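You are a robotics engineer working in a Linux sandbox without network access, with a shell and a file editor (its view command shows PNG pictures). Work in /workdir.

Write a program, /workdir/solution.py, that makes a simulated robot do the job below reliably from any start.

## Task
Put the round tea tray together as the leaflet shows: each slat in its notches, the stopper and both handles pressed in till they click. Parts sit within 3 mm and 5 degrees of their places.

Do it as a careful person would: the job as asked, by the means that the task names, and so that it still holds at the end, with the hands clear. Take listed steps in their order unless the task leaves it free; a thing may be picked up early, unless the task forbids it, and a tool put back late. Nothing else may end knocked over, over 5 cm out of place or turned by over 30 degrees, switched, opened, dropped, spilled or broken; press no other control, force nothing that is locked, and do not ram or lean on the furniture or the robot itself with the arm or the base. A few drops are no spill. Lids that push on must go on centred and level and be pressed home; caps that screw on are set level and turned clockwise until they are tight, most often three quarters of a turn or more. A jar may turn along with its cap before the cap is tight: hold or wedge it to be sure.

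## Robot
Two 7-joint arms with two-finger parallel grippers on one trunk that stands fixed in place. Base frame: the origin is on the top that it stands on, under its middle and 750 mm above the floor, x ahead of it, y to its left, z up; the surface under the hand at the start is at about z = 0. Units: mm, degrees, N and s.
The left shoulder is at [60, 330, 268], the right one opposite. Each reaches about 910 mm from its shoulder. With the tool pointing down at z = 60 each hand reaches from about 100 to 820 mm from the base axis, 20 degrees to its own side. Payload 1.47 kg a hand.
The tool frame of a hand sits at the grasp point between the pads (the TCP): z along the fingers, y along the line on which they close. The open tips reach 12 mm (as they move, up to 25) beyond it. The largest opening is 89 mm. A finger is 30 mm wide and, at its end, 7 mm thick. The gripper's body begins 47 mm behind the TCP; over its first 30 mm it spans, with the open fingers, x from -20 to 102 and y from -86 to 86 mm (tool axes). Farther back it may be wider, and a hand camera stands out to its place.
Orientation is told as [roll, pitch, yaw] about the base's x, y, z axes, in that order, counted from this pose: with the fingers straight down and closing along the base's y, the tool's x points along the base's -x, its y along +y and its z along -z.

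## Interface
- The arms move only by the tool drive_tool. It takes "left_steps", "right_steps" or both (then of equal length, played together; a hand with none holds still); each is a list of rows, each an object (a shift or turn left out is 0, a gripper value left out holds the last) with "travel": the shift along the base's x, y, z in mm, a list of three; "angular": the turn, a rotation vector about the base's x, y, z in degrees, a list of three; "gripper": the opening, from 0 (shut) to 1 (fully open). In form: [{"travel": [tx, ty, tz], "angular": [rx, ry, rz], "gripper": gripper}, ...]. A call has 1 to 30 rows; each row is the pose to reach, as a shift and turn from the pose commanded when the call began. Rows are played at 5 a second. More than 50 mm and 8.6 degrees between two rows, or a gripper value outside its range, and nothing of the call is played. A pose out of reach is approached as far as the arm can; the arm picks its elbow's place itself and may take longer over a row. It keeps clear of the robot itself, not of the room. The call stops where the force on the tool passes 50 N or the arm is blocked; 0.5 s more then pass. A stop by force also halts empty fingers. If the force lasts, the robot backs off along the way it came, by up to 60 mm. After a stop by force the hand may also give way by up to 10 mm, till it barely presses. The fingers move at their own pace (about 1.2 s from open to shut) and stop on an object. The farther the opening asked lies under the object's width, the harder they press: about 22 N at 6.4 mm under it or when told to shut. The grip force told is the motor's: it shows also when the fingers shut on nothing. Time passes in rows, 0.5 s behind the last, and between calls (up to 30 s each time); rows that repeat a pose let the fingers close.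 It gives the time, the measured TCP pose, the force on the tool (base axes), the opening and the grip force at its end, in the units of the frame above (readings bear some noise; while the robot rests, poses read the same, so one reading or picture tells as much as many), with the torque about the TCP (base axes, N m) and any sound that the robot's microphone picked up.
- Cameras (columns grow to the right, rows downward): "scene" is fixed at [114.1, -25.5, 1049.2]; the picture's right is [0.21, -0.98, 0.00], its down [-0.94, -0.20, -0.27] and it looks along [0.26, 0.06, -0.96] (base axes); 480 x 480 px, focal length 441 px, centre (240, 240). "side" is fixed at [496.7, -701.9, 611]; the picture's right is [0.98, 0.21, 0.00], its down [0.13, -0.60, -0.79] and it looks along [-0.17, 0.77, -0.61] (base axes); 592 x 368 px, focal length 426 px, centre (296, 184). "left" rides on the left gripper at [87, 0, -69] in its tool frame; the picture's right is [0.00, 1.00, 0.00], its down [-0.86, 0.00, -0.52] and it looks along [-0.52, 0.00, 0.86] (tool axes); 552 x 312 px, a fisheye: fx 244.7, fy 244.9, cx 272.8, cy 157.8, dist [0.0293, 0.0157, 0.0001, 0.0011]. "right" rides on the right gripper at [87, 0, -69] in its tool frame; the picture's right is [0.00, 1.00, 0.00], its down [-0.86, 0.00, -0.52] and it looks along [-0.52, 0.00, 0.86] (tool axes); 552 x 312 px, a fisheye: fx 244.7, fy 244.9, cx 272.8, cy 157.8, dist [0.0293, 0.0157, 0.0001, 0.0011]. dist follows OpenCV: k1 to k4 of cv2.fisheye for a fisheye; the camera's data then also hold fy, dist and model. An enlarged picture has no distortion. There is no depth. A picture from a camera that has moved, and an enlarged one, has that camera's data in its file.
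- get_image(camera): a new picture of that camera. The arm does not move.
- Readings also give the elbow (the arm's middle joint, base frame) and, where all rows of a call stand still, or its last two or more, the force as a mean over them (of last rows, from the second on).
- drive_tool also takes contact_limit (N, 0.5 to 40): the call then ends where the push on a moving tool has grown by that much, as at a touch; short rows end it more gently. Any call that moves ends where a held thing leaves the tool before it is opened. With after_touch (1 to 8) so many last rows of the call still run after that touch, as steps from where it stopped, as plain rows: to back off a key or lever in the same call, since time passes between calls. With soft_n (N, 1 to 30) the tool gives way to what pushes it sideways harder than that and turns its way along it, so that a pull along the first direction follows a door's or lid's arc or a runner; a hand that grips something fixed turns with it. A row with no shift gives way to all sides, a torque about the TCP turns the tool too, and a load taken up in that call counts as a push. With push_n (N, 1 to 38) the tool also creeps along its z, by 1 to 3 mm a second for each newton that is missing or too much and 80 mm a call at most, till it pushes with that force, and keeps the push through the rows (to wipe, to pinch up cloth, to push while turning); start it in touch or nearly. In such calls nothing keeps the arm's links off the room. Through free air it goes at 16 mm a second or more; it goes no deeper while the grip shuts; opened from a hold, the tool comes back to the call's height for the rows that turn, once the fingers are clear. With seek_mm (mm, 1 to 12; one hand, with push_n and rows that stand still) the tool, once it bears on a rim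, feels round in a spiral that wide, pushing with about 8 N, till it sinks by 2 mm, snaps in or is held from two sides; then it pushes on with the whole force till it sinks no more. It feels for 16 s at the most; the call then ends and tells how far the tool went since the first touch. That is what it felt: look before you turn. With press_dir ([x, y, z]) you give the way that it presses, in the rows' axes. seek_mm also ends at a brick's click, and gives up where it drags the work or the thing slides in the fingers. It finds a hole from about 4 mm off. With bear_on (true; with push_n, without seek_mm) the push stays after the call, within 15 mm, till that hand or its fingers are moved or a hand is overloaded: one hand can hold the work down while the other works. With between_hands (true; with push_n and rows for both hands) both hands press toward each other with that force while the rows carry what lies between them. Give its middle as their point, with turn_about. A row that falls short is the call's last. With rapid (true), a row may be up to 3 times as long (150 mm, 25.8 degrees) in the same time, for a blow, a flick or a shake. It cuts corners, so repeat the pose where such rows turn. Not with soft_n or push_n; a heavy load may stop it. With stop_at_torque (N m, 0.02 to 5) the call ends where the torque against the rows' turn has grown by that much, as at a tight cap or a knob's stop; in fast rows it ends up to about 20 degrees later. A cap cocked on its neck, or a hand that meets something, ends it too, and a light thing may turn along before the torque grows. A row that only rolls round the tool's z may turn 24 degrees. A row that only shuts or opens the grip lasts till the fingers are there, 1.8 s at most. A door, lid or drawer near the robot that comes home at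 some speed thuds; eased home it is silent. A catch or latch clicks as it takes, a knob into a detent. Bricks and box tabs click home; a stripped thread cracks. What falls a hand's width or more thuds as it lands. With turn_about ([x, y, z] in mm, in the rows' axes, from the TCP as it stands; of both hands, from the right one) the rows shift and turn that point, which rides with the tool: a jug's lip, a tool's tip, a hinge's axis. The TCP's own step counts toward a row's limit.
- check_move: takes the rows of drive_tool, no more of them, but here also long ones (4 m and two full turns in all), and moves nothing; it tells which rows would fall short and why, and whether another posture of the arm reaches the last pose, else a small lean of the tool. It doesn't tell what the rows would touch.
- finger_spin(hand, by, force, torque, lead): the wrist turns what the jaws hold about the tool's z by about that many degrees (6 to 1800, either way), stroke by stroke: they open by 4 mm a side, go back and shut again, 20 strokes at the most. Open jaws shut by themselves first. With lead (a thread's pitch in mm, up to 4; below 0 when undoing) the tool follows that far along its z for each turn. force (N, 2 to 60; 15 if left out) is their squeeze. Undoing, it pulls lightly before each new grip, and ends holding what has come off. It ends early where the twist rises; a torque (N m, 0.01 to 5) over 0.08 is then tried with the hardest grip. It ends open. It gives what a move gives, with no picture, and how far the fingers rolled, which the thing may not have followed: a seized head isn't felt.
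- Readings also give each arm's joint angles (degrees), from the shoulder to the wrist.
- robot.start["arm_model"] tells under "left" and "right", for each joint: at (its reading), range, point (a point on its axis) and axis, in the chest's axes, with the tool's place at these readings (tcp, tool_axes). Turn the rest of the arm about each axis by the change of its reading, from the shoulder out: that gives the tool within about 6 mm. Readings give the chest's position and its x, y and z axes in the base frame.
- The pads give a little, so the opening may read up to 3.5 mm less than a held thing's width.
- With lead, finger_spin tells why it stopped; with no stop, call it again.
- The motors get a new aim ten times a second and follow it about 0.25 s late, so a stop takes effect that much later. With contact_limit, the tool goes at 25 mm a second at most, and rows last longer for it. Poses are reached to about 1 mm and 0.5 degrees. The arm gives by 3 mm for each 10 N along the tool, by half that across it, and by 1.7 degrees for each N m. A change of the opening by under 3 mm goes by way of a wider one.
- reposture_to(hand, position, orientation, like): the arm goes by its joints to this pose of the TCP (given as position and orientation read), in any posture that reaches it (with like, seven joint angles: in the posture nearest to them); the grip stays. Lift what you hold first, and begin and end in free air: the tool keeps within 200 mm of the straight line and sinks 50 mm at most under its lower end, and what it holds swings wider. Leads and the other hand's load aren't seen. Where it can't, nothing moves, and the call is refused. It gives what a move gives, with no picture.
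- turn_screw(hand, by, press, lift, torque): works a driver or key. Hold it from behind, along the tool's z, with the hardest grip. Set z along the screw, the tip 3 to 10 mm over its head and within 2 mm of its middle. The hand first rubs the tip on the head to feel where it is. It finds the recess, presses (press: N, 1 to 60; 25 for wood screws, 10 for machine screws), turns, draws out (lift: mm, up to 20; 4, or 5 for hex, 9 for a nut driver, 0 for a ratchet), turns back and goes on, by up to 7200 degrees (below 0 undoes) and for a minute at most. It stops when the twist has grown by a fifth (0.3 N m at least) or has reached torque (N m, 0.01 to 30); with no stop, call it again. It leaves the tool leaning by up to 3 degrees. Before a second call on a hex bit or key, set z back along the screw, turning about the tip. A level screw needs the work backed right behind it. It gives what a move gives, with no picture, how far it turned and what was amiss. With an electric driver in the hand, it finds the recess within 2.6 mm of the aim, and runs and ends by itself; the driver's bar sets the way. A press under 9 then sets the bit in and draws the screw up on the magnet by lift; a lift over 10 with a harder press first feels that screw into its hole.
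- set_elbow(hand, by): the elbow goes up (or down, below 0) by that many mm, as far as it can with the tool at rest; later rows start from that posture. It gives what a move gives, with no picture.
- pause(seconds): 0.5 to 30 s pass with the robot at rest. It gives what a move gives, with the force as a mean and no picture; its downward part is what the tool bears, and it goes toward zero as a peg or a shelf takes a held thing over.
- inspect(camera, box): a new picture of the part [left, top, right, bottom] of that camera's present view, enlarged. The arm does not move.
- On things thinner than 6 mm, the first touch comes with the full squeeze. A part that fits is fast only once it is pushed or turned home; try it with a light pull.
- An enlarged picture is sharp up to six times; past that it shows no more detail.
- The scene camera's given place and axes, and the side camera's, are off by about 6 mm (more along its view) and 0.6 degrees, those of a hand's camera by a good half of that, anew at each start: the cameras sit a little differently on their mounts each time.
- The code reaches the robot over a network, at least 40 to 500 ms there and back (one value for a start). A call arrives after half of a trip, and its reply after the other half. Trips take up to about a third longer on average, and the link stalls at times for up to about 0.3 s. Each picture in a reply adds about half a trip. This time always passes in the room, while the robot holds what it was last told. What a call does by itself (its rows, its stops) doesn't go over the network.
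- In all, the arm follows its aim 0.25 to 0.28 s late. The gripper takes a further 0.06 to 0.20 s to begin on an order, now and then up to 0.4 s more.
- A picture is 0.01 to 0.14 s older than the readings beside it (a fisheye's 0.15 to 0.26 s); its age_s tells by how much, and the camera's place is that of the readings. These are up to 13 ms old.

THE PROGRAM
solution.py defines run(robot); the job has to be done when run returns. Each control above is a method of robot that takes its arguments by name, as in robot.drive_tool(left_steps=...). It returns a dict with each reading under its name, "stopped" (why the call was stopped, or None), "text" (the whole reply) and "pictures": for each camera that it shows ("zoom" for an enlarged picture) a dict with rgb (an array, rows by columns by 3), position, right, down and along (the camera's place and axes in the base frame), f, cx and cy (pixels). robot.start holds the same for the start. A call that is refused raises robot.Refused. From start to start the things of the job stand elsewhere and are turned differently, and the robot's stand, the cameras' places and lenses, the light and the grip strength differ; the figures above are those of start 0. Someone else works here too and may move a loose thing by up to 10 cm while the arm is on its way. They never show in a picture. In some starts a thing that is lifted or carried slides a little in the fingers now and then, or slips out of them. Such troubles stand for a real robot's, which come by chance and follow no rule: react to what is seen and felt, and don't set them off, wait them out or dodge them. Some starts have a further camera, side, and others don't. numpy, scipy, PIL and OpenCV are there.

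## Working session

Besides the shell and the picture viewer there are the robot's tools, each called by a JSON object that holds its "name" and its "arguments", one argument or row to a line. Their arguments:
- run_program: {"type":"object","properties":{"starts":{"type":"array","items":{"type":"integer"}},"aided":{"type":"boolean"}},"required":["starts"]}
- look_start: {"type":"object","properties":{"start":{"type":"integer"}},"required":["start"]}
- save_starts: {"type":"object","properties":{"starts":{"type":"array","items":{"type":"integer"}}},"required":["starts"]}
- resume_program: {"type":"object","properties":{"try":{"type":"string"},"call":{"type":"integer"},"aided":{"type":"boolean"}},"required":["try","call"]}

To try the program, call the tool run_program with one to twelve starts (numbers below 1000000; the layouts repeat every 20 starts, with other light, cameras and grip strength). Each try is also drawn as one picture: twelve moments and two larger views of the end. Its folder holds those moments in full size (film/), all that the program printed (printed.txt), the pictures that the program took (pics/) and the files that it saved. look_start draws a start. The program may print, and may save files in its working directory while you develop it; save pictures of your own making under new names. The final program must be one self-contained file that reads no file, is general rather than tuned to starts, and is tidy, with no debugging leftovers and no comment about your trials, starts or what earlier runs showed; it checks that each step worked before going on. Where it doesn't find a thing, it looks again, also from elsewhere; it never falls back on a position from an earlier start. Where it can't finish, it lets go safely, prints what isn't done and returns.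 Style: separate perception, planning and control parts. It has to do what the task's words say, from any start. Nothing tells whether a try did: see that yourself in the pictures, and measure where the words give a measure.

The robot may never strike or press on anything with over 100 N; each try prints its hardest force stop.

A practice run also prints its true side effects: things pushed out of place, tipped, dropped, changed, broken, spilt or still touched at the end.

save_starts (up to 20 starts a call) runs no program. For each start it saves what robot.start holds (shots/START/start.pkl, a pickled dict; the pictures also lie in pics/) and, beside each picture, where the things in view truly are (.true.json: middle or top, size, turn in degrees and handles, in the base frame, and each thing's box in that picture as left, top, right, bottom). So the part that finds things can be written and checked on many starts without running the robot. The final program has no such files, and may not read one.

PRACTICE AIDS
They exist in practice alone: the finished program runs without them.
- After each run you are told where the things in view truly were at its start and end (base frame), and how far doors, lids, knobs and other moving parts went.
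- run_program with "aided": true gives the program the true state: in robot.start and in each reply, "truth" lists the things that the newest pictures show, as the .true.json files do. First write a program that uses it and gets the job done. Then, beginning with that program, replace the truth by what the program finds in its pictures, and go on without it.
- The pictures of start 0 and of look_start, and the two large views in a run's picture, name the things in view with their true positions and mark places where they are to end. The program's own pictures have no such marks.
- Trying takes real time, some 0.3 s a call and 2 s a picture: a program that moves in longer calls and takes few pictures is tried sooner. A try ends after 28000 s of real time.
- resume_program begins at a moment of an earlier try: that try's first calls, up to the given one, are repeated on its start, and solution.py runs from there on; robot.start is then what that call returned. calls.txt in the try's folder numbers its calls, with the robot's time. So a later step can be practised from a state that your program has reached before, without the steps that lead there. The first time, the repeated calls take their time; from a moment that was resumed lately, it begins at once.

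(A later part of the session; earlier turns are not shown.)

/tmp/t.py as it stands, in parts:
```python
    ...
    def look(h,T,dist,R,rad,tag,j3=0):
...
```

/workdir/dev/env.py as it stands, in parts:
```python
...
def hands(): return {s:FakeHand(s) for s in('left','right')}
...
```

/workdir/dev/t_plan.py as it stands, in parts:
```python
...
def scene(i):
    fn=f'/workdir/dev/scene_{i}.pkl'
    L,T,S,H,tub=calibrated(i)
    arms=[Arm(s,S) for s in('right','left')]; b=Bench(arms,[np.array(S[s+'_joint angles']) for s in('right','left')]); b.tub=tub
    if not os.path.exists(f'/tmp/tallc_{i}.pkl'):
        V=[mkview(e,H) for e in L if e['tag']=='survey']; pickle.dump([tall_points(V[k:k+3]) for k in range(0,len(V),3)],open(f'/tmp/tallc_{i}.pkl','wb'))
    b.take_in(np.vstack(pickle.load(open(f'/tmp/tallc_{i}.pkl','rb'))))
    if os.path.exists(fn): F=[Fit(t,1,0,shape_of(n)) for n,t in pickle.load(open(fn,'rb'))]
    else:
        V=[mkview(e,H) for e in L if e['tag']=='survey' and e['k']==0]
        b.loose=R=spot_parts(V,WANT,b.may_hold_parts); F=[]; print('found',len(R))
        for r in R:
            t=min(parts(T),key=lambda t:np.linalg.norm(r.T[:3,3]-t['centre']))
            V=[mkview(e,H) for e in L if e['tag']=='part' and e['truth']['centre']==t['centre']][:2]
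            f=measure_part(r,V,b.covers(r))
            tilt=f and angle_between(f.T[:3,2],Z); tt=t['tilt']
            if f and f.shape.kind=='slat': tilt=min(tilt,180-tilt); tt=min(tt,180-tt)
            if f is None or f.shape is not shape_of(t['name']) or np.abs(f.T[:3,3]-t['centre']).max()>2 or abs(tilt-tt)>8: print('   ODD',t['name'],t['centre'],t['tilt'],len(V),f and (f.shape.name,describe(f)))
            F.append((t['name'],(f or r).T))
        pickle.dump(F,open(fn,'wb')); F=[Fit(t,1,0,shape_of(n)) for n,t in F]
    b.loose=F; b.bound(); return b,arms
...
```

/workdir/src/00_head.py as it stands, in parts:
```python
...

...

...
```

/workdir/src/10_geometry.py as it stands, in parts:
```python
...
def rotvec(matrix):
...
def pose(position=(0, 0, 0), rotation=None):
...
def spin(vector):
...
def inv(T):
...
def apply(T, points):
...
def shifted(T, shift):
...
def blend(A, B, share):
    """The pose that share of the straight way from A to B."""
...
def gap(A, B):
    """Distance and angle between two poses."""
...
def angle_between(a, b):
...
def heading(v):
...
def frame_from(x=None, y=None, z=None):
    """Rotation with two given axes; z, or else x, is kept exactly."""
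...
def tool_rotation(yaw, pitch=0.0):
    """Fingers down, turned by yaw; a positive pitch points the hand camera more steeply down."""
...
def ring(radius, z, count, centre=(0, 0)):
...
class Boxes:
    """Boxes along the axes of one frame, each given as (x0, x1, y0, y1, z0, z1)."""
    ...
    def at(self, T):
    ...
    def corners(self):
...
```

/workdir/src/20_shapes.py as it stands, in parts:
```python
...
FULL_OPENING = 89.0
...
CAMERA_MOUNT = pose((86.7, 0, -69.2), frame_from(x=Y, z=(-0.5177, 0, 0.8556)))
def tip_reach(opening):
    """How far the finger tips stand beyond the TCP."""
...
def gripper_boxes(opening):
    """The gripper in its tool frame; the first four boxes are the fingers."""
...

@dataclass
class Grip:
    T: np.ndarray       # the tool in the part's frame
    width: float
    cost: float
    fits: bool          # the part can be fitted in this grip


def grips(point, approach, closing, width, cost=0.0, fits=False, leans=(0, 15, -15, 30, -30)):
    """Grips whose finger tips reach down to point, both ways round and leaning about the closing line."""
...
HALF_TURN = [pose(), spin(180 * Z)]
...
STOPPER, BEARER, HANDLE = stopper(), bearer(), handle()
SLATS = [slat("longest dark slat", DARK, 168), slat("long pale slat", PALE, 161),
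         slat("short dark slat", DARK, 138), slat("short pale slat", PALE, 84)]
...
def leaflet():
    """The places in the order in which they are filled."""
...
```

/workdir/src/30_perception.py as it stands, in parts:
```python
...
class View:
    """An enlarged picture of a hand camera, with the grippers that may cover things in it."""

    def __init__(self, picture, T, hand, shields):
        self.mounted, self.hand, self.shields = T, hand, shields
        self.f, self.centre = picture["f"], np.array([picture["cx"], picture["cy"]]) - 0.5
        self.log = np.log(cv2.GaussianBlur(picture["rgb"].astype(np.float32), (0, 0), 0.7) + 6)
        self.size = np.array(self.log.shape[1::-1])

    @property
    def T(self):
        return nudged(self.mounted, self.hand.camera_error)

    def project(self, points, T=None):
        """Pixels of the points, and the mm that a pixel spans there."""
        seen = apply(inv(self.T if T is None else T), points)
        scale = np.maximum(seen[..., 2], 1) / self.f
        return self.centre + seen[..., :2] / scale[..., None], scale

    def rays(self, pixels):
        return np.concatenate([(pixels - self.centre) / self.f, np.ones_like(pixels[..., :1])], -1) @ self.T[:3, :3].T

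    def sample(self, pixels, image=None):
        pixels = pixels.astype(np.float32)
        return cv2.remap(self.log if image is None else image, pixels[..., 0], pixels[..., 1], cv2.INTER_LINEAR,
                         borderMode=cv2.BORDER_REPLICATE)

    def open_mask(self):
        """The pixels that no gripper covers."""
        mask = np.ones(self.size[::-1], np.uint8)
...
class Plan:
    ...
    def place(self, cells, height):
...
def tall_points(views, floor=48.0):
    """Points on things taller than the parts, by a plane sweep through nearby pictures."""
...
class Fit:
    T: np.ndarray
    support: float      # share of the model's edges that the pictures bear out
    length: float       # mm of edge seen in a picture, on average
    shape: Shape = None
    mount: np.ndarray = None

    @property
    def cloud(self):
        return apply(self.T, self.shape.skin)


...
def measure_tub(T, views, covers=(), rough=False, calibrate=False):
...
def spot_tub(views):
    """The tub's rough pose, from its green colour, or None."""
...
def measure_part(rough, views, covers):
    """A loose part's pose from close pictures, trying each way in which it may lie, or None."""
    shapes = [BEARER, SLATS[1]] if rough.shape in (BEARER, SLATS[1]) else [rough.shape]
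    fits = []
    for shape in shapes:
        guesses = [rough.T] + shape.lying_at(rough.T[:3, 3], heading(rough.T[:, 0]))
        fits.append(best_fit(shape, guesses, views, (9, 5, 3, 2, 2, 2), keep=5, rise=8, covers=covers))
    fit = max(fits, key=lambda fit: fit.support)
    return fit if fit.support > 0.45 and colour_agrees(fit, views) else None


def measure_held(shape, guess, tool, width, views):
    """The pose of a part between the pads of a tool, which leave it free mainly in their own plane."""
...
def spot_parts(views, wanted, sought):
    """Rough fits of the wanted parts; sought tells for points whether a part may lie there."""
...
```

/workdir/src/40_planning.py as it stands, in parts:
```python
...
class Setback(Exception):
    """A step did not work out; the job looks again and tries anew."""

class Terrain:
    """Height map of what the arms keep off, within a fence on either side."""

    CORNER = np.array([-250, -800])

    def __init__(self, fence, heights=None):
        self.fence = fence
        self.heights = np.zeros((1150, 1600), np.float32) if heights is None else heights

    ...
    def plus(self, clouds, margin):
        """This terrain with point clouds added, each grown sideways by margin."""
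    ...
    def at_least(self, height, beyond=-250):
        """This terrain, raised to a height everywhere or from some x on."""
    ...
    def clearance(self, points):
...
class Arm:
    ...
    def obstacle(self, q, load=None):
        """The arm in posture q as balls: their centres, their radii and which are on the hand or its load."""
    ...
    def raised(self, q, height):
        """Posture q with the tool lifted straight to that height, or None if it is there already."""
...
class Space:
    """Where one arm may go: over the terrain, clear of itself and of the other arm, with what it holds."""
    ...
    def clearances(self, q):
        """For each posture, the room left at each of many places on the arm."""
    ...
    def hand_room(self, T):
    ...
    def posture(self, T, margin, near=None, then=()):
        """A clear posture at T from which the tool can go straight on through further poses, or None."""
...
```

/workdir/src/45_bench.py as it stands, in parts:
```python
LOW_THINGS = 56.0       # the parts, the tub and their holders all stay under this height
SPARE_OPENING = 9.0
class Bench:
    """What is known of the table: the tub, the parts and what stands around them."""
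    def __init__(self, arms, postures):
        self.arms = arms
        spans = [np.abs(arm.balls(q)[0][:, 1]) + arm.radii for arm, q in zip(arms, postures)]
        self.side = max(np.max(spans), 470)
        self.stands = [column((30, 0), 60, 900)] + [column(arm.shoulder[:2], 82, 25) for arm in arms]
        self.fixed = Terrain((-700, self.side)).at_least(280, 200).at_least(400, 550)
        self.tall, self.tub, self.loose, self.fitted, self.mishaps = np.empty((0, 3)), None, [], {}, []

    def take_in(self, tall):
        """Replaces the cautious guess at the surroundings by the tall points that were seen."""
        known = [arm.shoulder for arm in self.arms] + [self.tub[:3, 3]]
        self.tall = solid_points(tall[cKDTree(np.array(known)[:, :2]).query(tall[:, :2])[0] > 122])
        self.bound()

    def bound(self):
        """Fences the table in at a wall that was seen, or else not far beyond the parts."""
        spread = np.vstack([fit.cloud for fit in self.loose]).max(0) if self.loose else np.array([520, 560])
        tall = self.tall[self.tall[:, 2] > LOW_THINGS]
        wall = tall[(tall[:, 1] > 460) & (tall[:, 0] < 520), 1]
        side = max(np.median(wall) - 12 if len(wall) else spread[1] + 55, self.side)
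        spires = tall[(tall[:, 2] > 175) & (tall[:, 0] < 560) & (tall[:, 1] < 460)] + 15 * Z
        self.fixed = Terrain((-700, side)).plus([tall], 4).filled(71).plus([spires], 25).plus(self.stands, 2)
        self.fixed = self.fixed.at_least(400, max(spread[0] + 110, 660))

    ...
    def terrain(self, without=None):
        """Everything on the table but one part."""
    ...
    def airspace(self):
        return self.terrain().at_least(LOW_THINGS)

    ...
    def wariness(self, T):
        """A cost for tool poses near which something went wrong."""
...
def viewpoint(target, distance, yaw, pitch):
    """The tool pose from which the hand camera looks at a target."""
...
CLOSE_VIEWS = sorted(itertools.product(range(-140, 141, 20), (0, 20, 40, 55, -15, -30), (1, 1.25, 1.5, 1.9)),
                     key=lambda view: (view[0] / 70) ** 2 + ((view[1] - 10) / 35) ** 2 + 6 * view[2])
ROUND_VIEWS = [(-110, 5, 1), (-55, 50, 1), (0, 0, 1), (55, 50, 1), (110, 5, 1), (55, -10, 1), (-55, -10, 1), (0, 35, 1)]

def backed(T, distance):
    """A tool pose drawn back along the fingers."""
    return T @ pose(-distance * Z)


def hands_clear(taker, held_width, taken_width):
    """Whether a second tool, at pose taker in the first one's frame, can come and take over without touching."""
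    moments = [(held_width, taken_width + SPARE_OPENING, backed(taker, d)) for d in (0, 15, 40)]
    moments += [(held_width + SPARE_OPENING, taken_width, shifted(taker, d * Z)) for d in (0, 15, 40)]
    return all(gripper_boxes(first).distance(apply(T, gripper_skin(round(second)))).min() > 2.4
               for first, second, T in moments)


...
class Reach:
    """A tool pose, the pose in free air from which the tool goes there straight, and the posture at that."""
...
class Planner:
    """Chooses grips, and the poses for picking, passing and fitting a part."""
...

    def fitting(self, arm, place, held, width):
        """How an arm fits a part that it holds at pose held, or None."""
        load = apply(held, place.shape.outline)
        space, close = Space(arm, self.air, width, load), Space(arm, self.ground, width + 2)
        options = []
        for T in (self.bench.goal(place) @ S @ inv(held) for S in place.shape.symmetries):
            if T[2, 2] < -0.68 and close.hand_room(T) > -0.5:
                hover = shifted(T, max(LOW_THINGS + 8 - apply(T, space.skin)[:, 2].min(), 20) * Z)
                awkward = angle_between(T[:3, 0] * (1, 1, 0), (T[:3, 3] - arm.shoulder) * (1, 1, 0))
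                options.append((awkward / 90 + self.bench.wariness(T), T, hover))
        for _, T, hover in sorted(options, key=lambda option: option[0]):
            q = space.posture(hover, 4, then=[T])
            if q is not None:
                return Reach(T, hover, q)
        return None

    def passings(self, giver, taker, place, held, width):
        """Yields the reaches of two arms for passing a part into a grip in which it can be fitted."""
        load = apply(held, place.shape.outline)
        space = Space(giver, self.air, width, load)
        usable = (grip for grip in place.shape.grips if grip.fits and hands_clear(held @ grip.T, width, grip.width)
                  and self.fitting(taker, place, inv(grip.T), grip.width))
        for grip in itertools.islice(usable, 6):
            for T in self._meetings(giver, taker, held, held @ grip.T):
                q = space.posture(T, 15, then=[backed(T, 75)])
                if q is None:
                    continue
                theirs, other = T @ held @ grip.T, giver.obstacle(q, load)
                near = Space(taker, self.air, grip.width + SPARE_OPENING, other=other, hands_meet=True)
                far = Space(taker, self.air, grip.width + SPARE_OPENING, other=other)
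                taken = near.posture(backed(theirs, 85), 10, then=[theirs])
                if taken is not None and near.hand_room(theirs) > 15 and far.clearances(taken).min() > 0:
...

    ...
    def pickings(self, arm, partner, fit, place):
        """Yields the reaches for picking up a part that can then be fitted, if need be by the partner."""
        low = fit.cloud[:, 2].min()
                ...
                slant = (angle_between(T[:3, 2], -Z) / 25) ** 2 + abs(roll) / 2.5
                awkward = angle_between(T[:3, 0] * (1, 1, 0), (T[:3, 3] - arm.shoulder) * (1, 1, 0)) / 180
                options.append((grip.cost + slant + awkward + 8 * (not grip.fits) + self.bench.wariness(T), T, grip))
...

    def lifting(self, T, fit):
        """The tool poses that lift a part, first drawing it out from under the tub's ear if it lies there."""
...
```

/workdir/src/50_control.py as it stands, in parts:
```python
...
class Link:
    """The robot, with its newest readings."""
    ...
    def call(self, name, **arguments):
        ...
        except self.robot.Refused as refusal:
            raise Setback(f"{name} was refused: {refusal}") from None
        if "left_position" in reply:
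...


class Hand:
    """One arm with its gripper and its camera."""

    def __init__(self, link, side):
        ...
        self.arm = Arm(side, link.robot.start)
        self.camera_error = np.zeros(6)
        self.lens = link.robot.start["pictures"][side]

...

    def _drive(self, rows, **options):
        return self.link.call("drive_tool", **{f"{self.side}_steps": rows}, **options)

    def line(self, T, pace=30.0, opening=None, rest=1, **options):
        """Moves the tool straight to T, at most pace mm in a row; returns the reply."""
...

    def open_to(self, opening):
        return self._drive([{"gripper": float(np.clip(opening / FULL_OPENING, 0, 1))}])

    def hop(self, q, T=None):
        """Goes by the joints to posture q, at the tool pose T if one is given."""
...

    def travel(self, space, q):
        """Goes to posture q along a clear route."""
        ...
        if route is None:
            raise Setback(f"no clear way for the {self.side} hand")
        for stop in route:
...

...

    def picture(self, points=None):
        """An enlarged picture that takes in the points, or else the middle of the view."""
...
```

View /workdir/pics/m.png

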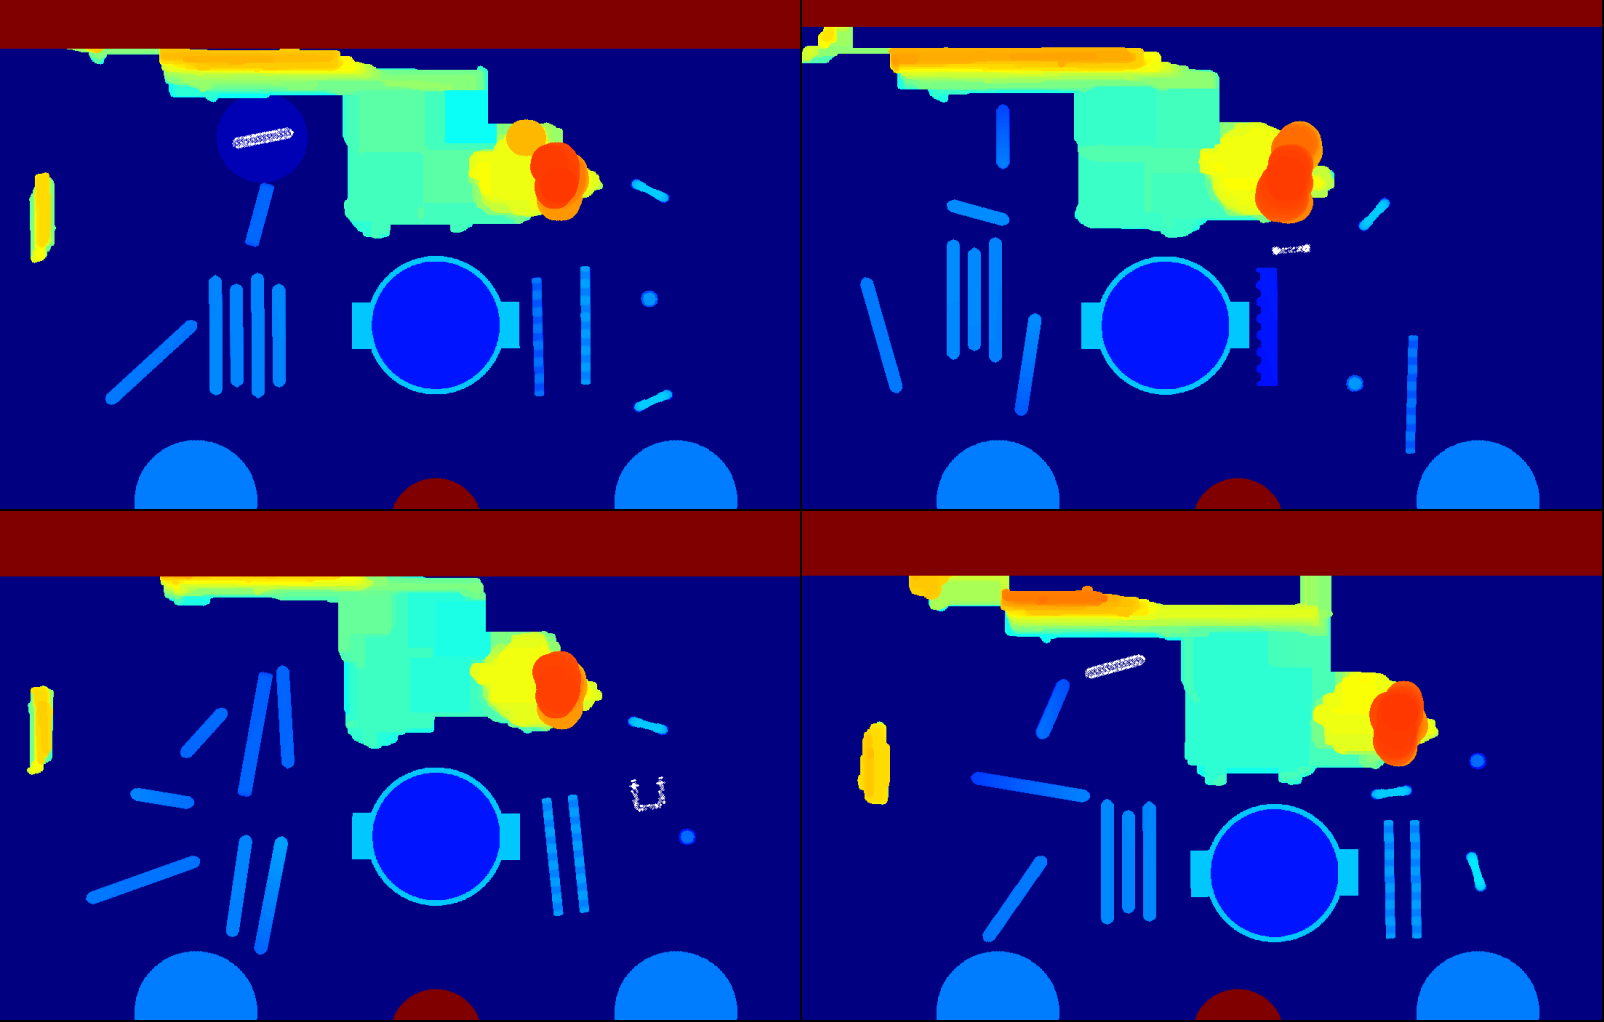

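```bash
cd /workdir; python - <<'E'
p='src/45_bench.py'; s=open(p).read()
old=s[s.index("    def fitting(self, arm"):s.index("    def passings(")]
new='''    def aims(self, place, held, width):
        """The tool poses that put a part, held at pose held, in its place and leave room for the fingers."""
        close = Space(None, self.ground, width + 2)
        poses = (self.bench.goal(place) @ S @ inv(held) for S in place.shape.symmetries)
        return [T for T in poses if T[2, 2] < -0.68 and close.hand_room(T) > -1.5]

    def fitting(self, arm, place, held, width):
        """How an arm fits a part that it holds, or None."""
        space = Space(arm, self.air, width, apply(held, place.shape.outline))
        for T in sorted(self.aims(place, held, width), key=lambda T: awkwardness(arm, T) + self.bench.wariness(T)):
            hover = shifted(T, max(LOW_THINGS + 8 - apply(T, space.skin)[:, 2].min(), 20) * Z)
            q = space.posture(hover, 4, then=[T])
            if q is not None:
                return Reach(T, hover, q)
        return None

'''
s=s.replace(old,new)
s=s.replace('''def backed(T''','''def awkwardness(arm, T):
    """From 0 to 1, how far the wrist has to roll from the middle of its range."""
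    return angle_between(T[:3, 0] * (1, 1, 0), (T[:3, 3] - arm.shoulder) * (1, 1, 0)) / 180


def backed(T''')
old=s[s.index("                awkward = angle_between(T[:3, 0] * (1, 1, 0), (T[:3, 3] - arm.shoulder) * (1, 1, 0)) / 180"):s.index("    def lifting(")]
new='''                options.append((grip.cost + slant + awkwardness(arm, T) + self.bench.wariness(T), T, grip))

        def reaches(direct):
            for _, T, grip in sorted(options, key=lambda option: option[0]):
                opening, held = grip.width + SPARE_OPENING, inv(grip.T)
                space, close = Space(arm, self.air, opening), Space(arm, ground, opening)
                hover = backed(T, max((LOW_THINGS + 8 - apply(T, space.skin)[:, 2].min()) / -T[2, 2], 45))
                if direct and not grip.fits or min(close.hand_room(blend(T, hover, k)) for k in (0, 0.2, 0.5)) < -1:
                    continue
                q = space.posture(hover, 4, then=[T, *self.lifting(T, fit)])
                if q is not None and (self.fitting(arm, place, held, grip.width) if direct
                                      else any(self.passings(arm, partner, place, held, grip.width))):
                    yield Reach(T, hover, q, grip)

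        return itertools.chain(reaches(True), reaches(False))

'''
s=s.replace(old,new).replace('"""Yields the reaches for picking up a part that can then be fitted, if need be by the partner."""','"""The reaches for picking up a part that can then be fitted, if need be by the partner."""')
open(p,'w').write(s)

p='src/50_control.py'; s=open(p).read()
s=s.replace('''class Hand:
''','''@dataclass
class Held:
    shape: Shape
    T: np.ndarray       # the part in the tool's frame
    width: float


class Hand:
''')
s=s.replace('''        self.camera_error = np.zeros(6)
''','''        self.camera_error, self.held = np.zeros(6), None
''')
s=s.replace('''    def _drive(self''','''    @property
    def load(self):
        return self.held and apply(self.held.T, self.held.shape.outline)

    @property
    def boxes(self):
        return gripper_boxes(self.opening).at(self.T)

    def grips(self, width):
        """Whether the fingers stand as they do on a thing of that width."""
        return width - 4.5 < self.opening < width + 2.5

    def _drive(self''')
old=s[s.index("    def open_to("):s.index("    def hop(")]
new='''    def feel(self, T, pace, limit):
        """Moves straight to T but stops at a touch; tells whether there was one."""
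        return bool(self.line(T, pace, contact_limit=limit)["stopped"])

    def push(self, force, rows, **options):
        """Pushes straight down with a force, standing still otherwise."""
        return self._drive([{}] * rows, push_n=force, press_dir=[0, 0, -1], **options)

    def open_to(self, opening):
        return self._drive([{"gripper": float(np.clip(opening / FULL_OPENING, 0, 1))}] * 2)

'''
s=s.replace(old,new)
old=s[s.index("    def picture(self"):]
new='''    def look(self, points=None, shields=()):
        """An enlarged picture that takes in the points, or else the middle of the view."""
        rows, columns = self.lens["rgb"].shape[:2]
        low, high = np.array([(columns - rows) / 2, 0]), np.array([(columns + rows) / 2, rows])
        if points is not None:
            pixels = self.pixels(points)
            low = np.clip(pixels.min(0), (low[0] - 50, 0), (high[0], rows - 50))
            high = np.clip(pixels.max(0), low + 50, (high[0] + 50, rows))
        picture = self.link.call("inspect", camera=self.side, box=[int(v) for v in (*low, *high)])["pictures"]["zoom"]
        told = pose(picture["position"], frame_from(x=picture["right"], z=picture["along"]))
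        return View(picture, blend(told, self.T @ CAMERA_MOUNT, 0.5), self, [self.boxes, *shields])
'''
s=s.replace(old,new)
open(p,'w').write(s)
E
cat > src/60_job.py <<'E'
# ======================================================================
# The job
# ======================================================================

ATTEMPTS = 9
# Survey stations on one side: the camera's x and y, and the x on the table at which it looks.
STATIONS = ((430, 130, 400), (470, 330, 500), (400, 330, 290))
# Waiting places of a tool, from its shoulder: ahead, outward and up.
WAITING = ((250, 0, 70), (270, 90, 130), (150, 220, 90), (300, 30, 260), (60, 280, 120))


def surroundings(fit, margin=18):
    """Points round a part, for framing it in a picture."""
    size = fit.shape.size / 2 + margin
    return Boxes(np.column_stack([-size, size]), fit.T).corners()[0]


class Team:
    """Both hands at the bench: getting about, and looking."""

    def __init__(self, robot):
        link = Link(robot)
        self.hands = [Hand(link, "right"), Hand(link, "left")]
        self.bench = Bench([hand.arm for hand in self.hands], [hand.q for hand in self.hands])

    def partner(self, hand):
        return self.hands[hand is self.hands[0]]

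    def nearest(self, point):
        """Both hands, the one whose shoulder is nearer first."""
        return sorted(self.hands, key=lambda hand: np.linalg.norm(hand.arm.shoulder - point))

    def space(self, hand, air=None):
        other = self.partner(hand)
        return Space(hand.arm, air or self.bench.airspace(), hand.opening, hand.load, other.arm.obstacle(other.q, other.load))

    def step_aside(self, hand, coming=None):
        """Sends a hand to a waiting place that is clear of the other arm, also in a posture that this is to take."""
        space, other = self.space(hand), self.partner(hand)
        future = Space(hand.arm, space.terrain, hand.opening, hand.load,
                       other.arm.obstacle(other.q if coming is None else coming, other.load))
        for ahead, outward, up in WAITING:
            T = pose(hand.arm.shoulder + (ahead, np.sign(hand.arm.shoulder[1]) * outward, up), tool_rotation(180))
            there = gap(T, hand.T)[0] < 10
            q = hand.q if there else space.posture(T, 5)
            if q is not None and future.clearances(q)[0, -len(hand.arm.radii):].min() > 30:
                return None if there else hand.travel(space, q)
        raise Setback(f"the {hand.side} hand finds no place to wait")

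    def go(self, hand, q):
        """Takes a hand to a posture, once the other one is out of its way; tells whether it got there."""
        try:
            self.step_aside(self.partner(hand), q)
            hand.travel(self.space(hand), q)
        except Blocked:
            return False
        return True

    def views(self, hand, target, points, distance, options, count, apart=25):
        """Pictures of a target from several directions."""
        space, views = Space(hand.arm, self.bench.airspace(), hand.opening, hand.load), []
        for yaw, pitch, farther in options:
            T = viewpoint(target, distance * farther, heading(target - hand.arm.shoulder) + 180 + yaw, pitch)
            eye = (T @ CAMERA_MOUNT)[:3, 3]
            if any(angle_between(eye - target, view.T[:3, 3] - target) < apart for view in views) \
                    or self.bench.fixed.clearance(np.linspace(target, eye, 20)[5:]).min() < 0:
                continue
            q = space.posture(T, 10, near=hand.q)
            if q is not None and self.go(hand, q):
                views.append(hand.look(points))
                if len(views) == count:
                    break
        return views

    def survey(self, stereo=False, shift=(0, 0)):
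        """Pictures of the whole table; with stereo, three at each station from which heights can be told."""
        stations = []
        for hand, (x, y, ahead) in itertools.product(self.hands, STATIONS):
            outward = np.sign(hand.arm.shoulder[1]) * Y
            R = tool_rotation(180, 31.2 + np.degrees(np.arctan2(ahead - x, 450)))
            T = pose(np.array([x + shift[0], 0, 450]) + (y + shift[1]) * outward - R @ CAMERA_MOUNT[:3, 3], R)
            steps = [shifted(T, -40 * X), shifted(T, 40 * outward)] if stereo else []
            q = Space(hand.arm, self.bench.airspace(), hand.opening, hand.load).posture(T, 5, then=steps)
            if q is not None and self.go(hand, q):
                stations.append([hand.look()])
                for step in steps:
                    hand.line(step, 45)
                    stations[-1].append(hand.look())
        return stations

    def prepare(self):
        """Finds the tub and what stands around it, and calibrates both cameras on the tub."""
        for hand in self.hands:
            q = hand.arm.raised(hand.q, 335)
            if q is not None:
                hand.hop(q)
        for shift in ((0, 0), (-50, -40), (30, 30)):
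            stations = self.survey(stereo=True, shift=shift)
            self.bench.tub = spot_tub([views[0] for views in stations]) if len(stations) > 3 else None
            if self.bench.tub is not None:
                break
        else:
            raise Setback("the tub was not found")
        self.bench.take_in(np.vstack([tall_points(views) for views in stations]), margin=14)
        for hand in self.hands:
            self.calibrate(hand)
        self.bench.take_in(np.vstack([tall_points(views) for views in stations]), margin=4)
        self.bench.loose = spot_parts([views[0] for views in stations], [place.shape for place in leaflet()],
                                      self.bench.may_hold_parts)
        self.bench.bound()

    def calibrate(self, hand):
        for distance in (270, 310, 250):
            centre = self.bench.tub[:3, 3] + 25 * Z
            views = self.views(hand, centre, ring(125, 25, 16, centre), distance, ROUND_VIEWS, 5, apart=15)
            fit = measure_tub(self.bench.tub, views, rough=True, calibrate=True)
            if len(views) >= 3 and fit.support > 0.55:
                hand.camera_error, self.bench.tub = fit.mount, fit.T
                return
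            self.spot_tub_again()
        raise Setback(f"the {hand.side} camera could not be calibrated")

    def spot_tub_again(self):
        T = spot_tub([views[0] for views in self.survey()])
        if T is None:
            raise Setback("the tub was not found")
        self.bench.tub = min((T @ S for S in HALF_TURN), key=lambda T: gap(T, self.bench.tub)[1])

    def find_tub(self, hand):
        """Measures the tub anew from some way off, and seeks it over the whole table if it has gone."""
        for _ in range(2):
            centre = self.bench.tub[:3, 3] + 25 * Z
            views = self.views(hand, centre, ring(130, 25, 16, centre), 270, CLOSE_VIEWS, 2)
            fit = measure_tub(self.bench.tub, views, self.bench.covers(), rough=True)
            if fit.support > 0.5:
                self.bench.tub = fit.T
                return views
            self.spot_tub_again()
        raise Setback("the tub could not be measured")

    def find_part(self, shape, missing):
        """A closely measured part of a shape, with its pictures; missing lists all shapes not yet fitted."""
        bench = self.bench
        for search in range(8):
            alike = [fit for fit in bench.loose if not fit.measured and {fit.shape, shape} == {BEARER, SLATS[1]}]
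            known = [fit for fit in bench.loose if fit.shape is shape] or alike
            if not known:
                stations = self.survey(shift=((0, 0), (-50, -40), (30, 30))[search % 3])
                bench.loose = spot_parts([views[0] for views in stations], missing, bench.may_hold_parts)
                continue
            rough = min(known, key=lambda fit: bench.wariness(fit.T) - fit.support)
            views = []
            for hand in self.nearest(rough.T[:3, 3]):
                if len(views) < 2:
                    views += self.views(hand, rough.T[:3, 3], surroundings(rough, 22), 166 + 0.4 * rough.shape.size[0],
                                        CLOSE_VIEWS, 2)
            fit = measure_part(rough, views, bench.covers(rough))
            bench.loose = [other for other in bench.loose if other is not rough] + [fit] * (fit is not None)
            if fit is None:
                bench.loose = [other for other in bench.loose if other.shape is not shape or other.measured]
            elif fit.shape is shape:
                return fit, views
        raise Setback("it was not found")


class Fitter(Team):
    """Picks up the parts, passes them between the hands, and fits them."""

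    def holder(self):
        return next((hand for hand in self.hands if hand.held), None)

    def check_hold(self, hand):
        if not hand.grips(hand.held.width):
            hand.held = None
            raise Setback("it slipped out of the fingers")

    def pick(self, fit, views, place):
        """Picks up a measured part, and returns the hand that holds it."""
        planner = Planner(self.bench)
        for hand in self.nearest(fit.T[:3, 3]):
            for reach in itertools.islice(planner.pickings(hand.arm, self.partner(hand).arm, fit, place), 4):
                hand.open_to(reach.grip.width + SPARE_OPENING)
                if self.go(hand, reach.q):
                    self.grasp(hand, reach, fit, views, planner)
                    return hand
        self.bench.mishaps.append(fit.T)
        raise Setback("no grip reaches it")

    def grasp(self, hand, reach, fit, views, planner):
        view, covers, width = hand.look(surroundings(fit)), self.bench.covers(fit), reach.grip.width
        check = fit_part(fit.shape, fit.T, [view], (7, 4, 2.5, 2, 2), rise=0.5, covers=covers)
        if check.support < 0.35 or np.linalg.norm(check.T[:2, 3] - fit.T[:2, 3]) > 3.5:
            raise Setback("it has moved")
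        part = fit_part(fit.shape, fit.T, views + [view], (3, 2, 1.5, 1.5), rise=4, covers=covers).T
        T = shifted(reach.T, part[:3, 3] - fit.T[:3, 3])
        self.bench.mishaps.append(reach.T)
        touched = hand.feel(backed(T, 14), 10, 5) or hand.feel(T, 1.5, 3)
        if touched and (T[:3, 3] - hand.T[:3, 3]) @ T[:3, 2] > min(3.5, fit.shape.size.min() / 3):
            raise Setback("the fingers met something on the way down")
        if touched:
            hand.line(backed(hand.T, 1 + tip_reach(width) - tip_reach(width + SPARE_OPENING)))
        hand.open_to(0)
        if not hand.grips(width):
            raise Setback("the fingers did not close on it as they should")
        held = inv(reach.grip.T) if width < 40 else inv(hand.T) @ part
        held[:3, 3] += (width < 40) * (T[:3, 3] - hand.T[:3, 3]) @ T[:3, :3] * (1, 0, 1)
        hand.held = Held(fit.shape, held, width)
        self.bench.loose.remove(fit)
        for lifted in planner.lifting(hand.T, fit):
            if hand.feel(lifted, 8, 8):
                self.check_hold(hand)
                raise Setback("it caught on something")
        self.check_hold(hand)
        self.bench.mishaps.pop()

    def examine(self, hand, views):
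        """Measures how a part sits in a hand."""
        self.check_hold(hand)
        held, T = hand.held, hand.T
        guesses = [(T @ held.T, held.width)]
        if held.shape.kind == "slat":
            guesses.append((T @ held.T @ spin(90 * X), 27 - held.width))
        fits = [(measure_held(held.shape, guess, T, width, views), width) for guess, width in guesses]
        fit, width = fits[-1] if fits[-1][0].support > fits[0][0].support + 0.05 else fits[0]
        if fit.support < 0.4:
            raise Misheld("it was not made out in the fingers")
        hand.held = Held(held.shape, inv(T) @ fit.T, width)

    def pass_over(self, giver, place):
        """Passes a part to the other hand, and returns that."""
        taker, held = self.partner(giver), giver.held
        for giving, taking in itertools.islice(Planner(self.bench).passings(giver.arm, taker.arm, place, held.T, held.width), 4):
            taker.open_to(taking.grip.width + SPARE_OPENING)
            if self.go(giver, giving.q):
                try:
                    taker.travel(self.space(taker), taking.q)
                    break
                except Blocked:
                    continue
        else:
            raise Misheld("it cannot be fitted from this grip")
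        around = surroundings(Fit(giver.T @ held.T, 0, 0, held.shape))
        self.examine(giver, [giver.look(around, [taker.boxes]), taker.look(around, [giver.boxes])])
        part, grip = giver.T @ giver.held.T, taking.grip
        T = min((part @ S @ grip.T for S in held.shape.symmetries), key=lambda T: gap(T, taking.T)[1])
        if held.shape is STOPPER:
            T = part @ spin(rotvec(inv(part)[:3, :3] @ T[:3, :3] @ taking.T[:3, :3].T @ part[:3, :3]) * -Z) @ inv(part) @ T
        if gap(T, taking.T)[1] > 20 or not hands_clear(inv(giver.T) @ T, giver.held.width, grip.width, 1.0):
            raise Setback("it sits otherwise in the fingers than planned")
        self.bench.mishaps.append(giving.T)
        taker.line(backed(T, 50), 15)
        if taker.feel(backed(T, 14), 10, 4) or taker.feel(T, 2, 3):
            raise Setback("the taking hand met something")
        self.check_hold(giver)
        taker.open_to(0)
        if not taker.grips(grip.width):
            raise Setback("the taking hand did not close on it as it should")
        taker.held = Held(held.shape, inv(taker.T) @ part, grip.width)
        giver.open_to(giver.held.width + SPARE_OPENING)
        giver.held = None
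        giver.feel(backed(giver.T, 20), 5, 4)
        giver.line(backed(giver.T, 55), 20)
        self.check_hold(taker)
        self.bench.mishaps.pop()
        return taker

    def line_up(self, hand, place):
        """Brings a part over its place and measures both there; returns the hand and its tool pose for fitting."""
        for _ in range(4):
            reach = Planner(self.bench).fitting(hand.arm, place, hand.held.T, hand.held.width)
            if reach is None:
                hand = self.pass_over(hand, place)
                continue
            if not self.go(hand, reach.q):
                self.bench.mishaps.append(reach.T)
                continue
            view = hand.look()
            self.examine(hand, [view])
            size = hand.held.shape.size / 2
            covers = self.bench.covers() + [Boxes(np.column_stack([-size, size]), hand.T @ hand.held.T)]
            tub = measure_tub(self.bench.tub, [view], covers)
            if tub.support < 0.4 or gap(tub.T, self.bench.tub)[0] > 2.5:
                self.find_tub(hand)
                continue
            self.bench.tub = blend(self.bench.tub, tub.T, 0.5)
            aims = Planner(self.bench).aims(place, hand.held.T, hand.held.width)
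            T = min(aims, key=lambda T: gap(T, reach.T)[1], default=None)
            if T is not None and gap(T, reach.T)[1] < 25:
                return hand, T
        raise Misheld("it could not be lined up with its place")

    def insert(self, hand, place, T):
        """Lowers a part into its seat, presses it home if it clicks, and lets go."""
        def height():
            return hand.T[2, 3] - T[2, 3]

        hand.line(shifted(T, height() * Z), 15)
        if hand.feel(shifted(T, (place.depth + 5) * Z), 6, 4):
            raise Setback("it met something above its place")
        hand.feel(shifted(T, -1.5 * Z), 1.0, 5)
        if height() > 3.5:
            hand.push(10, 5, seek_mm=3)
            if height() > 3.5:
                raise Setback("it did not go in")
        if place.clicks:
            hand.push(25, 12)
        self.check_hold(hand)
        hand.line(shifted(hand.T, 0.5 * Z))
        hand.open_to(hand.held.width + (3.7 if place.shape.kind == "slat" else SPARE_OPENING))
        hand.held = None
        hand.feel(backed(hand.T, 25), 6, 5)
        hand.line(shifted(hand.T, 35 * Z), 20)

    def confirm(self, hand, place):
        goal = self.bench.goal(place)
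        view = hand.look()
        fit = fit_part(place.shape, goal, [view], (5, 3, 2, 1.5, 1.5), rise=3, covers=self.bench.covers())
        self.bench.fitted[place] = inv(self.bench.tub) @ (fit.T if place.shape is BEARER else goal)
        return fit

    def recover(self):
        """Draws both hands back into free air, with a part only if it is held properly."""
        for hand in sorted(self.hands, key=lambda hand: hand.held is not None):
            if hand.held and not hand.grips(hand.held.width):
                hand.held = None
            space = self.space(hand)
            if space.clearances(hand.q).min() < 0:
                if not hand.held:
                    hand.open_to(hand.opening + 4)
                    hand.feel(backed(hand.T, 60), 8, 8)
                hand.feel(shifted(hand.T, max(5 - space.hand_room(hand.T), 0) * Z), 8, 8)

    def fill(self, place, missing):
        """Fits one part; tells whether that worked."""
        for _ in range(ATTEMPTS):
            try:
                hand = self.holder() or self.pick(*self.find_part(place.shape, missing), place)
                hand, T = self.line_up(hand, place)
                self.insert(hand, place, T)
                self.confirm(hand, place)
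                return True
            except Setback as setback:
                print(f"{place.shape.name}: {setback}")
                self.recover()
        return False


def run(robot):
    fitter, places = Fitter(robot), leaflet()
    fitter.prepare()
    while places and fitter.fill(places[0], [place.shape for place in places]):
        places.pop(0)
    for hand in fitter.hands:
        fitter.step_aside(hand)
    if places:
        print("Not fitted:", ", ".join(place.shape.name for place in places))
E
python - <<'E'
p='/workdir/src/40_planning.py'; s=open(p).read()
s=s.replace('''class Terrain:''','''class Blocked(Setback):
    """No way was found to a posture, and the arm is still in free air."""


class Misheld(Setback):
    """A part cannot be used as it sits in the fingers."""


class Terrain:''')
open(p,'w').write(s)
p='/workdir/src/50_control.py'; s=open(p).read()
s=s.replace('''raise Setback(f"{name} was refused''','''raise Blocked(f"{name} was refused''').replace('''raise Setback(f"no clear way''','''raise Blocked(f"no clear way''')
open(p,'w').write(s)
p='/workdir/src/45_bench.py'; s=open(p).read()
s=s.replace("def take_in(self, tall):","def take_in(self, tall, margin):").replace("[0] > 122])\n","[0] > 122])\n        self.margin = margin\n").replace(".plus([tall], 4)",".plus([tall], self.margin)")
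s=s.replace("        self.tall, self.tub, self.loose, self.fitted, self.mishaps = np.empty((0, 3)), None, [], {}, []\n","        self.tall, self.margin = np.empty((0, 3)), 0\n        self.tub, self.loose, self.fitted, self.mishaps = None, [], {}, []\n")
s=s.replace("def hands_clear(taker, held_width, taken_width):","def hands_clear(taker, held_width, taken_width, margin=2.4):").replace(".min() > 2.4",".min() > margin")
s=s.replace("return self.terrain().at_least(LOW_THINGS)","return self.terrain().at_least(LOW_THINGS)")
open(p,'w').write(s)
p='/workdir/src/30_perception.py'; s=open(p).read()
s=s.replace("    mount: np.ndarray = None\n","    mount: np.ndarray = None\n    measured: bool = False      # from close by\n")
s=s.replace("    fit = max(fits, key=lambda fit: fit.support)\n    return fit if","    fit = max(fits, key=lambda fit: fit.support)\n    fit.measured = True\n    return fit if")
open(p,'w').write(s)
E
sed -i "s/'rb'))))$/'rb'))),4)/" dev/t_plan.py; grep take_in dev/t_plan.py
cat > dev/hooks.py <<'E'
import time, pickle, traceback, os
_T0=time.time(); _LOG=open('log.txt','w'); _N=[0]; _VIEWS=[]; _CALLS=[0]
np.set_printoptions(precision=2,suppress=True,linewidth=200)
def log(*a): print(*a,file=_LOG,flush=True)
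def _pose(T): return f"{T[:3,3].round(1)} yaw {heading(T[:,0]):.1f} pitch {np.degrees(np.arcsin(T[2,0])):.1f} roll {np.degrees(np.arctan2(T[2,1],T[2,2])):.1f}"
_call=Link.call
def _logged(self,name,**k):
    try: r=_call(self,name,**k)
    except Setback as e: log('   REFUSED',name,e); raise
    _CALLS[0]+=1
    s=k.get('hand') or k.get('camera') or ('left' if 'left_steps' in k else 'right'); R=self.readings
    opts={a:b for a,b in k.items() if a not in('left_steps','right_steps','hand','position','orientation','like','camera','press_dir')}
    rows=k.get(s+'_steps'); extra={a:b for a,b in r.items() if not a.startswith(('left_','right_','chest')) and a not in('pictures','text','truth','clock','stopped')}
    log(f"  #{_CALLS[0]} t={R['clock']:.0f} {name[:5]} {s[0]}",(len(rows),np.round(rows[-1].get('travel',()),1),rows[0].get('gripper','')) if rows else '',opts or '',*(('->',R[s+'_position'],'F',R[s+'_wrist_force'],'o',R[s+'_opening'],'g',R[s+'_gripper_force']) if name!='inspect' else ()),r.get('stopped') or '',extra or '')
    if 'push_n' in k or r.get('stopped'): log('      TEXT',' | '.join(l for l in r['text'].split('\n') if not l.startswith(('left_','right_','chest','clock')))[:500])
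    return r
Link.call=_logged
_vinit=View.__init__
def _vi(self,picture,T,hand,shields):
    _vinit(self,picture,T,hand,shields); self.rgb=picture['rgb']; self.n=_CALLS[0]
    self.raw=dict(f=picture['f'],cx=picture['cx'],cy=picture['cy'],rgb=cv2.imencode('.png',picture['rgb'])[1])
    os.makedirs('v',exist_ok=True)
    pickle.dump((self.raw,T,hand.side,hand.camera_error,[(s.limits,s.T) for s in shields],hand.T,hand.held and (hand.held.shape.name,hand.held.T,hand.held.width)),open(f'v/{self.n}.pkl','wb'))
View.__init__=_vi
def _fitlog(name):
    f=globals()[name]
    def g(*a,**k):
        t=time.process_time(); r=f(*a,**k)
        views=[v for x in list(a)+list(k.values()) if isinstance(x,list) for v in x if isinstance(v,View)]
        for x in (r if isinstance(r,list) else [r]):
            log(f' {name}',[v.n for v in views],*((x.shape.name if x.shape else '',_pose(x.T),'s %.2f l %.0f'%(x.support,x.length)) if isinstance(x,Fit) else (x if x is None else _pose(x),)),'%.1fs'%(time.process_time()-t))
            if isinstance(x,Fit) and name!='spot_parts': pickle.dump((name,[v.n for v in views],x.shape and x.shape.name,x.T),_FITS); _FITS.flush()
        return r
    globals()[name]=g
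_FITS=open('fits.pkl','wb')
for _n in('measure_tub','measure_part','measure_held','spot_parts','spot_tub'): _fitlog(_n)
_fit_part=fit_part
def fit_part(*a,**k):
    r=_fit_part(*a,**k)
    caller=traceback.extract_stack(limit=2)[0].name
    if caller not in('<genexpr>','best_fit','measure_held','<listcomp>'):
        log(' fit in',caller,[v.n for v in a[2]],r.shape.name,_pose(r.T),'s %.2f l %.0f'%(r.support,r.length),'from',_pose(a[1])); pickle.dump((caller,[v.n for v in a[2]],r.shape.name,r.T),_FITS); _FITS.flush()
    return r
def _wrap(cls,name):
    f=getattr(cls,name)
    def g(self,*a,**k):
        d=[x.side if isinstance(x,Hand) else x.shape.name+str(x.T[:3,3].round(1)) if isinstance(x,(Place,Fit)) else f'T {_pose(x.T)} grip {x.grip and (x.grip.width,x.grip.cost,x.grip.T[:3,3].round(1))}' if isinstance(x,Reach) else _pose(x) if isinstance(x,np.ndarray) and x.shape==(4,4) else '' for x in a]
        log(f'== {name}',*d,f'[real {time.time()-_T0:.0f} cpu {time.process_time():.0f}]')
        if name=='fill': pickle.dump(dict(bench={a:b for a,b in vars(self.bench).items() if a in('tall','margin','tub','side')},loose=[(x.shape.name,x.T,x.support) for x in self.bench.loose],fitted=[T for T in self.bench.fitted.values()],cam=[h.camera_error for h in self.hands]),open(f'state_{_CALLS[0]}.pkl','wb'))
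        try: r=f(self,*a,**k)
        except Setback as e: log('   SETBACK',name,type(e).__name__,e); raise
        if name=='examine': log('   held',_pose(a[0].held.T),a[0].held.width,'opening',a[0].opening)
        return r
    setattr(cls,name,g)
for _n in('prepare','calibrate','find_tub','find_part','pick','grasp','examine','pass_over','line_up','insert','confirm','recover','fill','press','put_down','review','survey'):
    if hasattr(Fitter,_n): _wrap(Fitter,_n)
_run=run
def run(robot):
    try: _run(robot)
    except Exception: log(traceback.format_exc()); print(traceback.format_exc()[-600:])
    print('calls',_CALLS[0],'real %.0f cpu %.0f'%(time.time()-_T0,time.process_time()))
E
cat > b.sh <<'E'
#!/bin/bash
cd /workdir; ./build.sh src/00_head.py src/10_geometry.py src/20_shapes.py src/30_perception.py src/40_planning.py src/45_bench.py src/50_control.py src/60_job.py "$@"
E
chmod +x b.sh; sed -i 's/^ATTEMPTS = 9/ATTEMPTS = 3/' src/60_job.py; ./b.sh dev/hooks.py
```

```text
    b.take_in(np.vstack(pickle.load(open(f'/tmp/tallc_{i}.pkl','rb'))),4)
1815 solution.py
```

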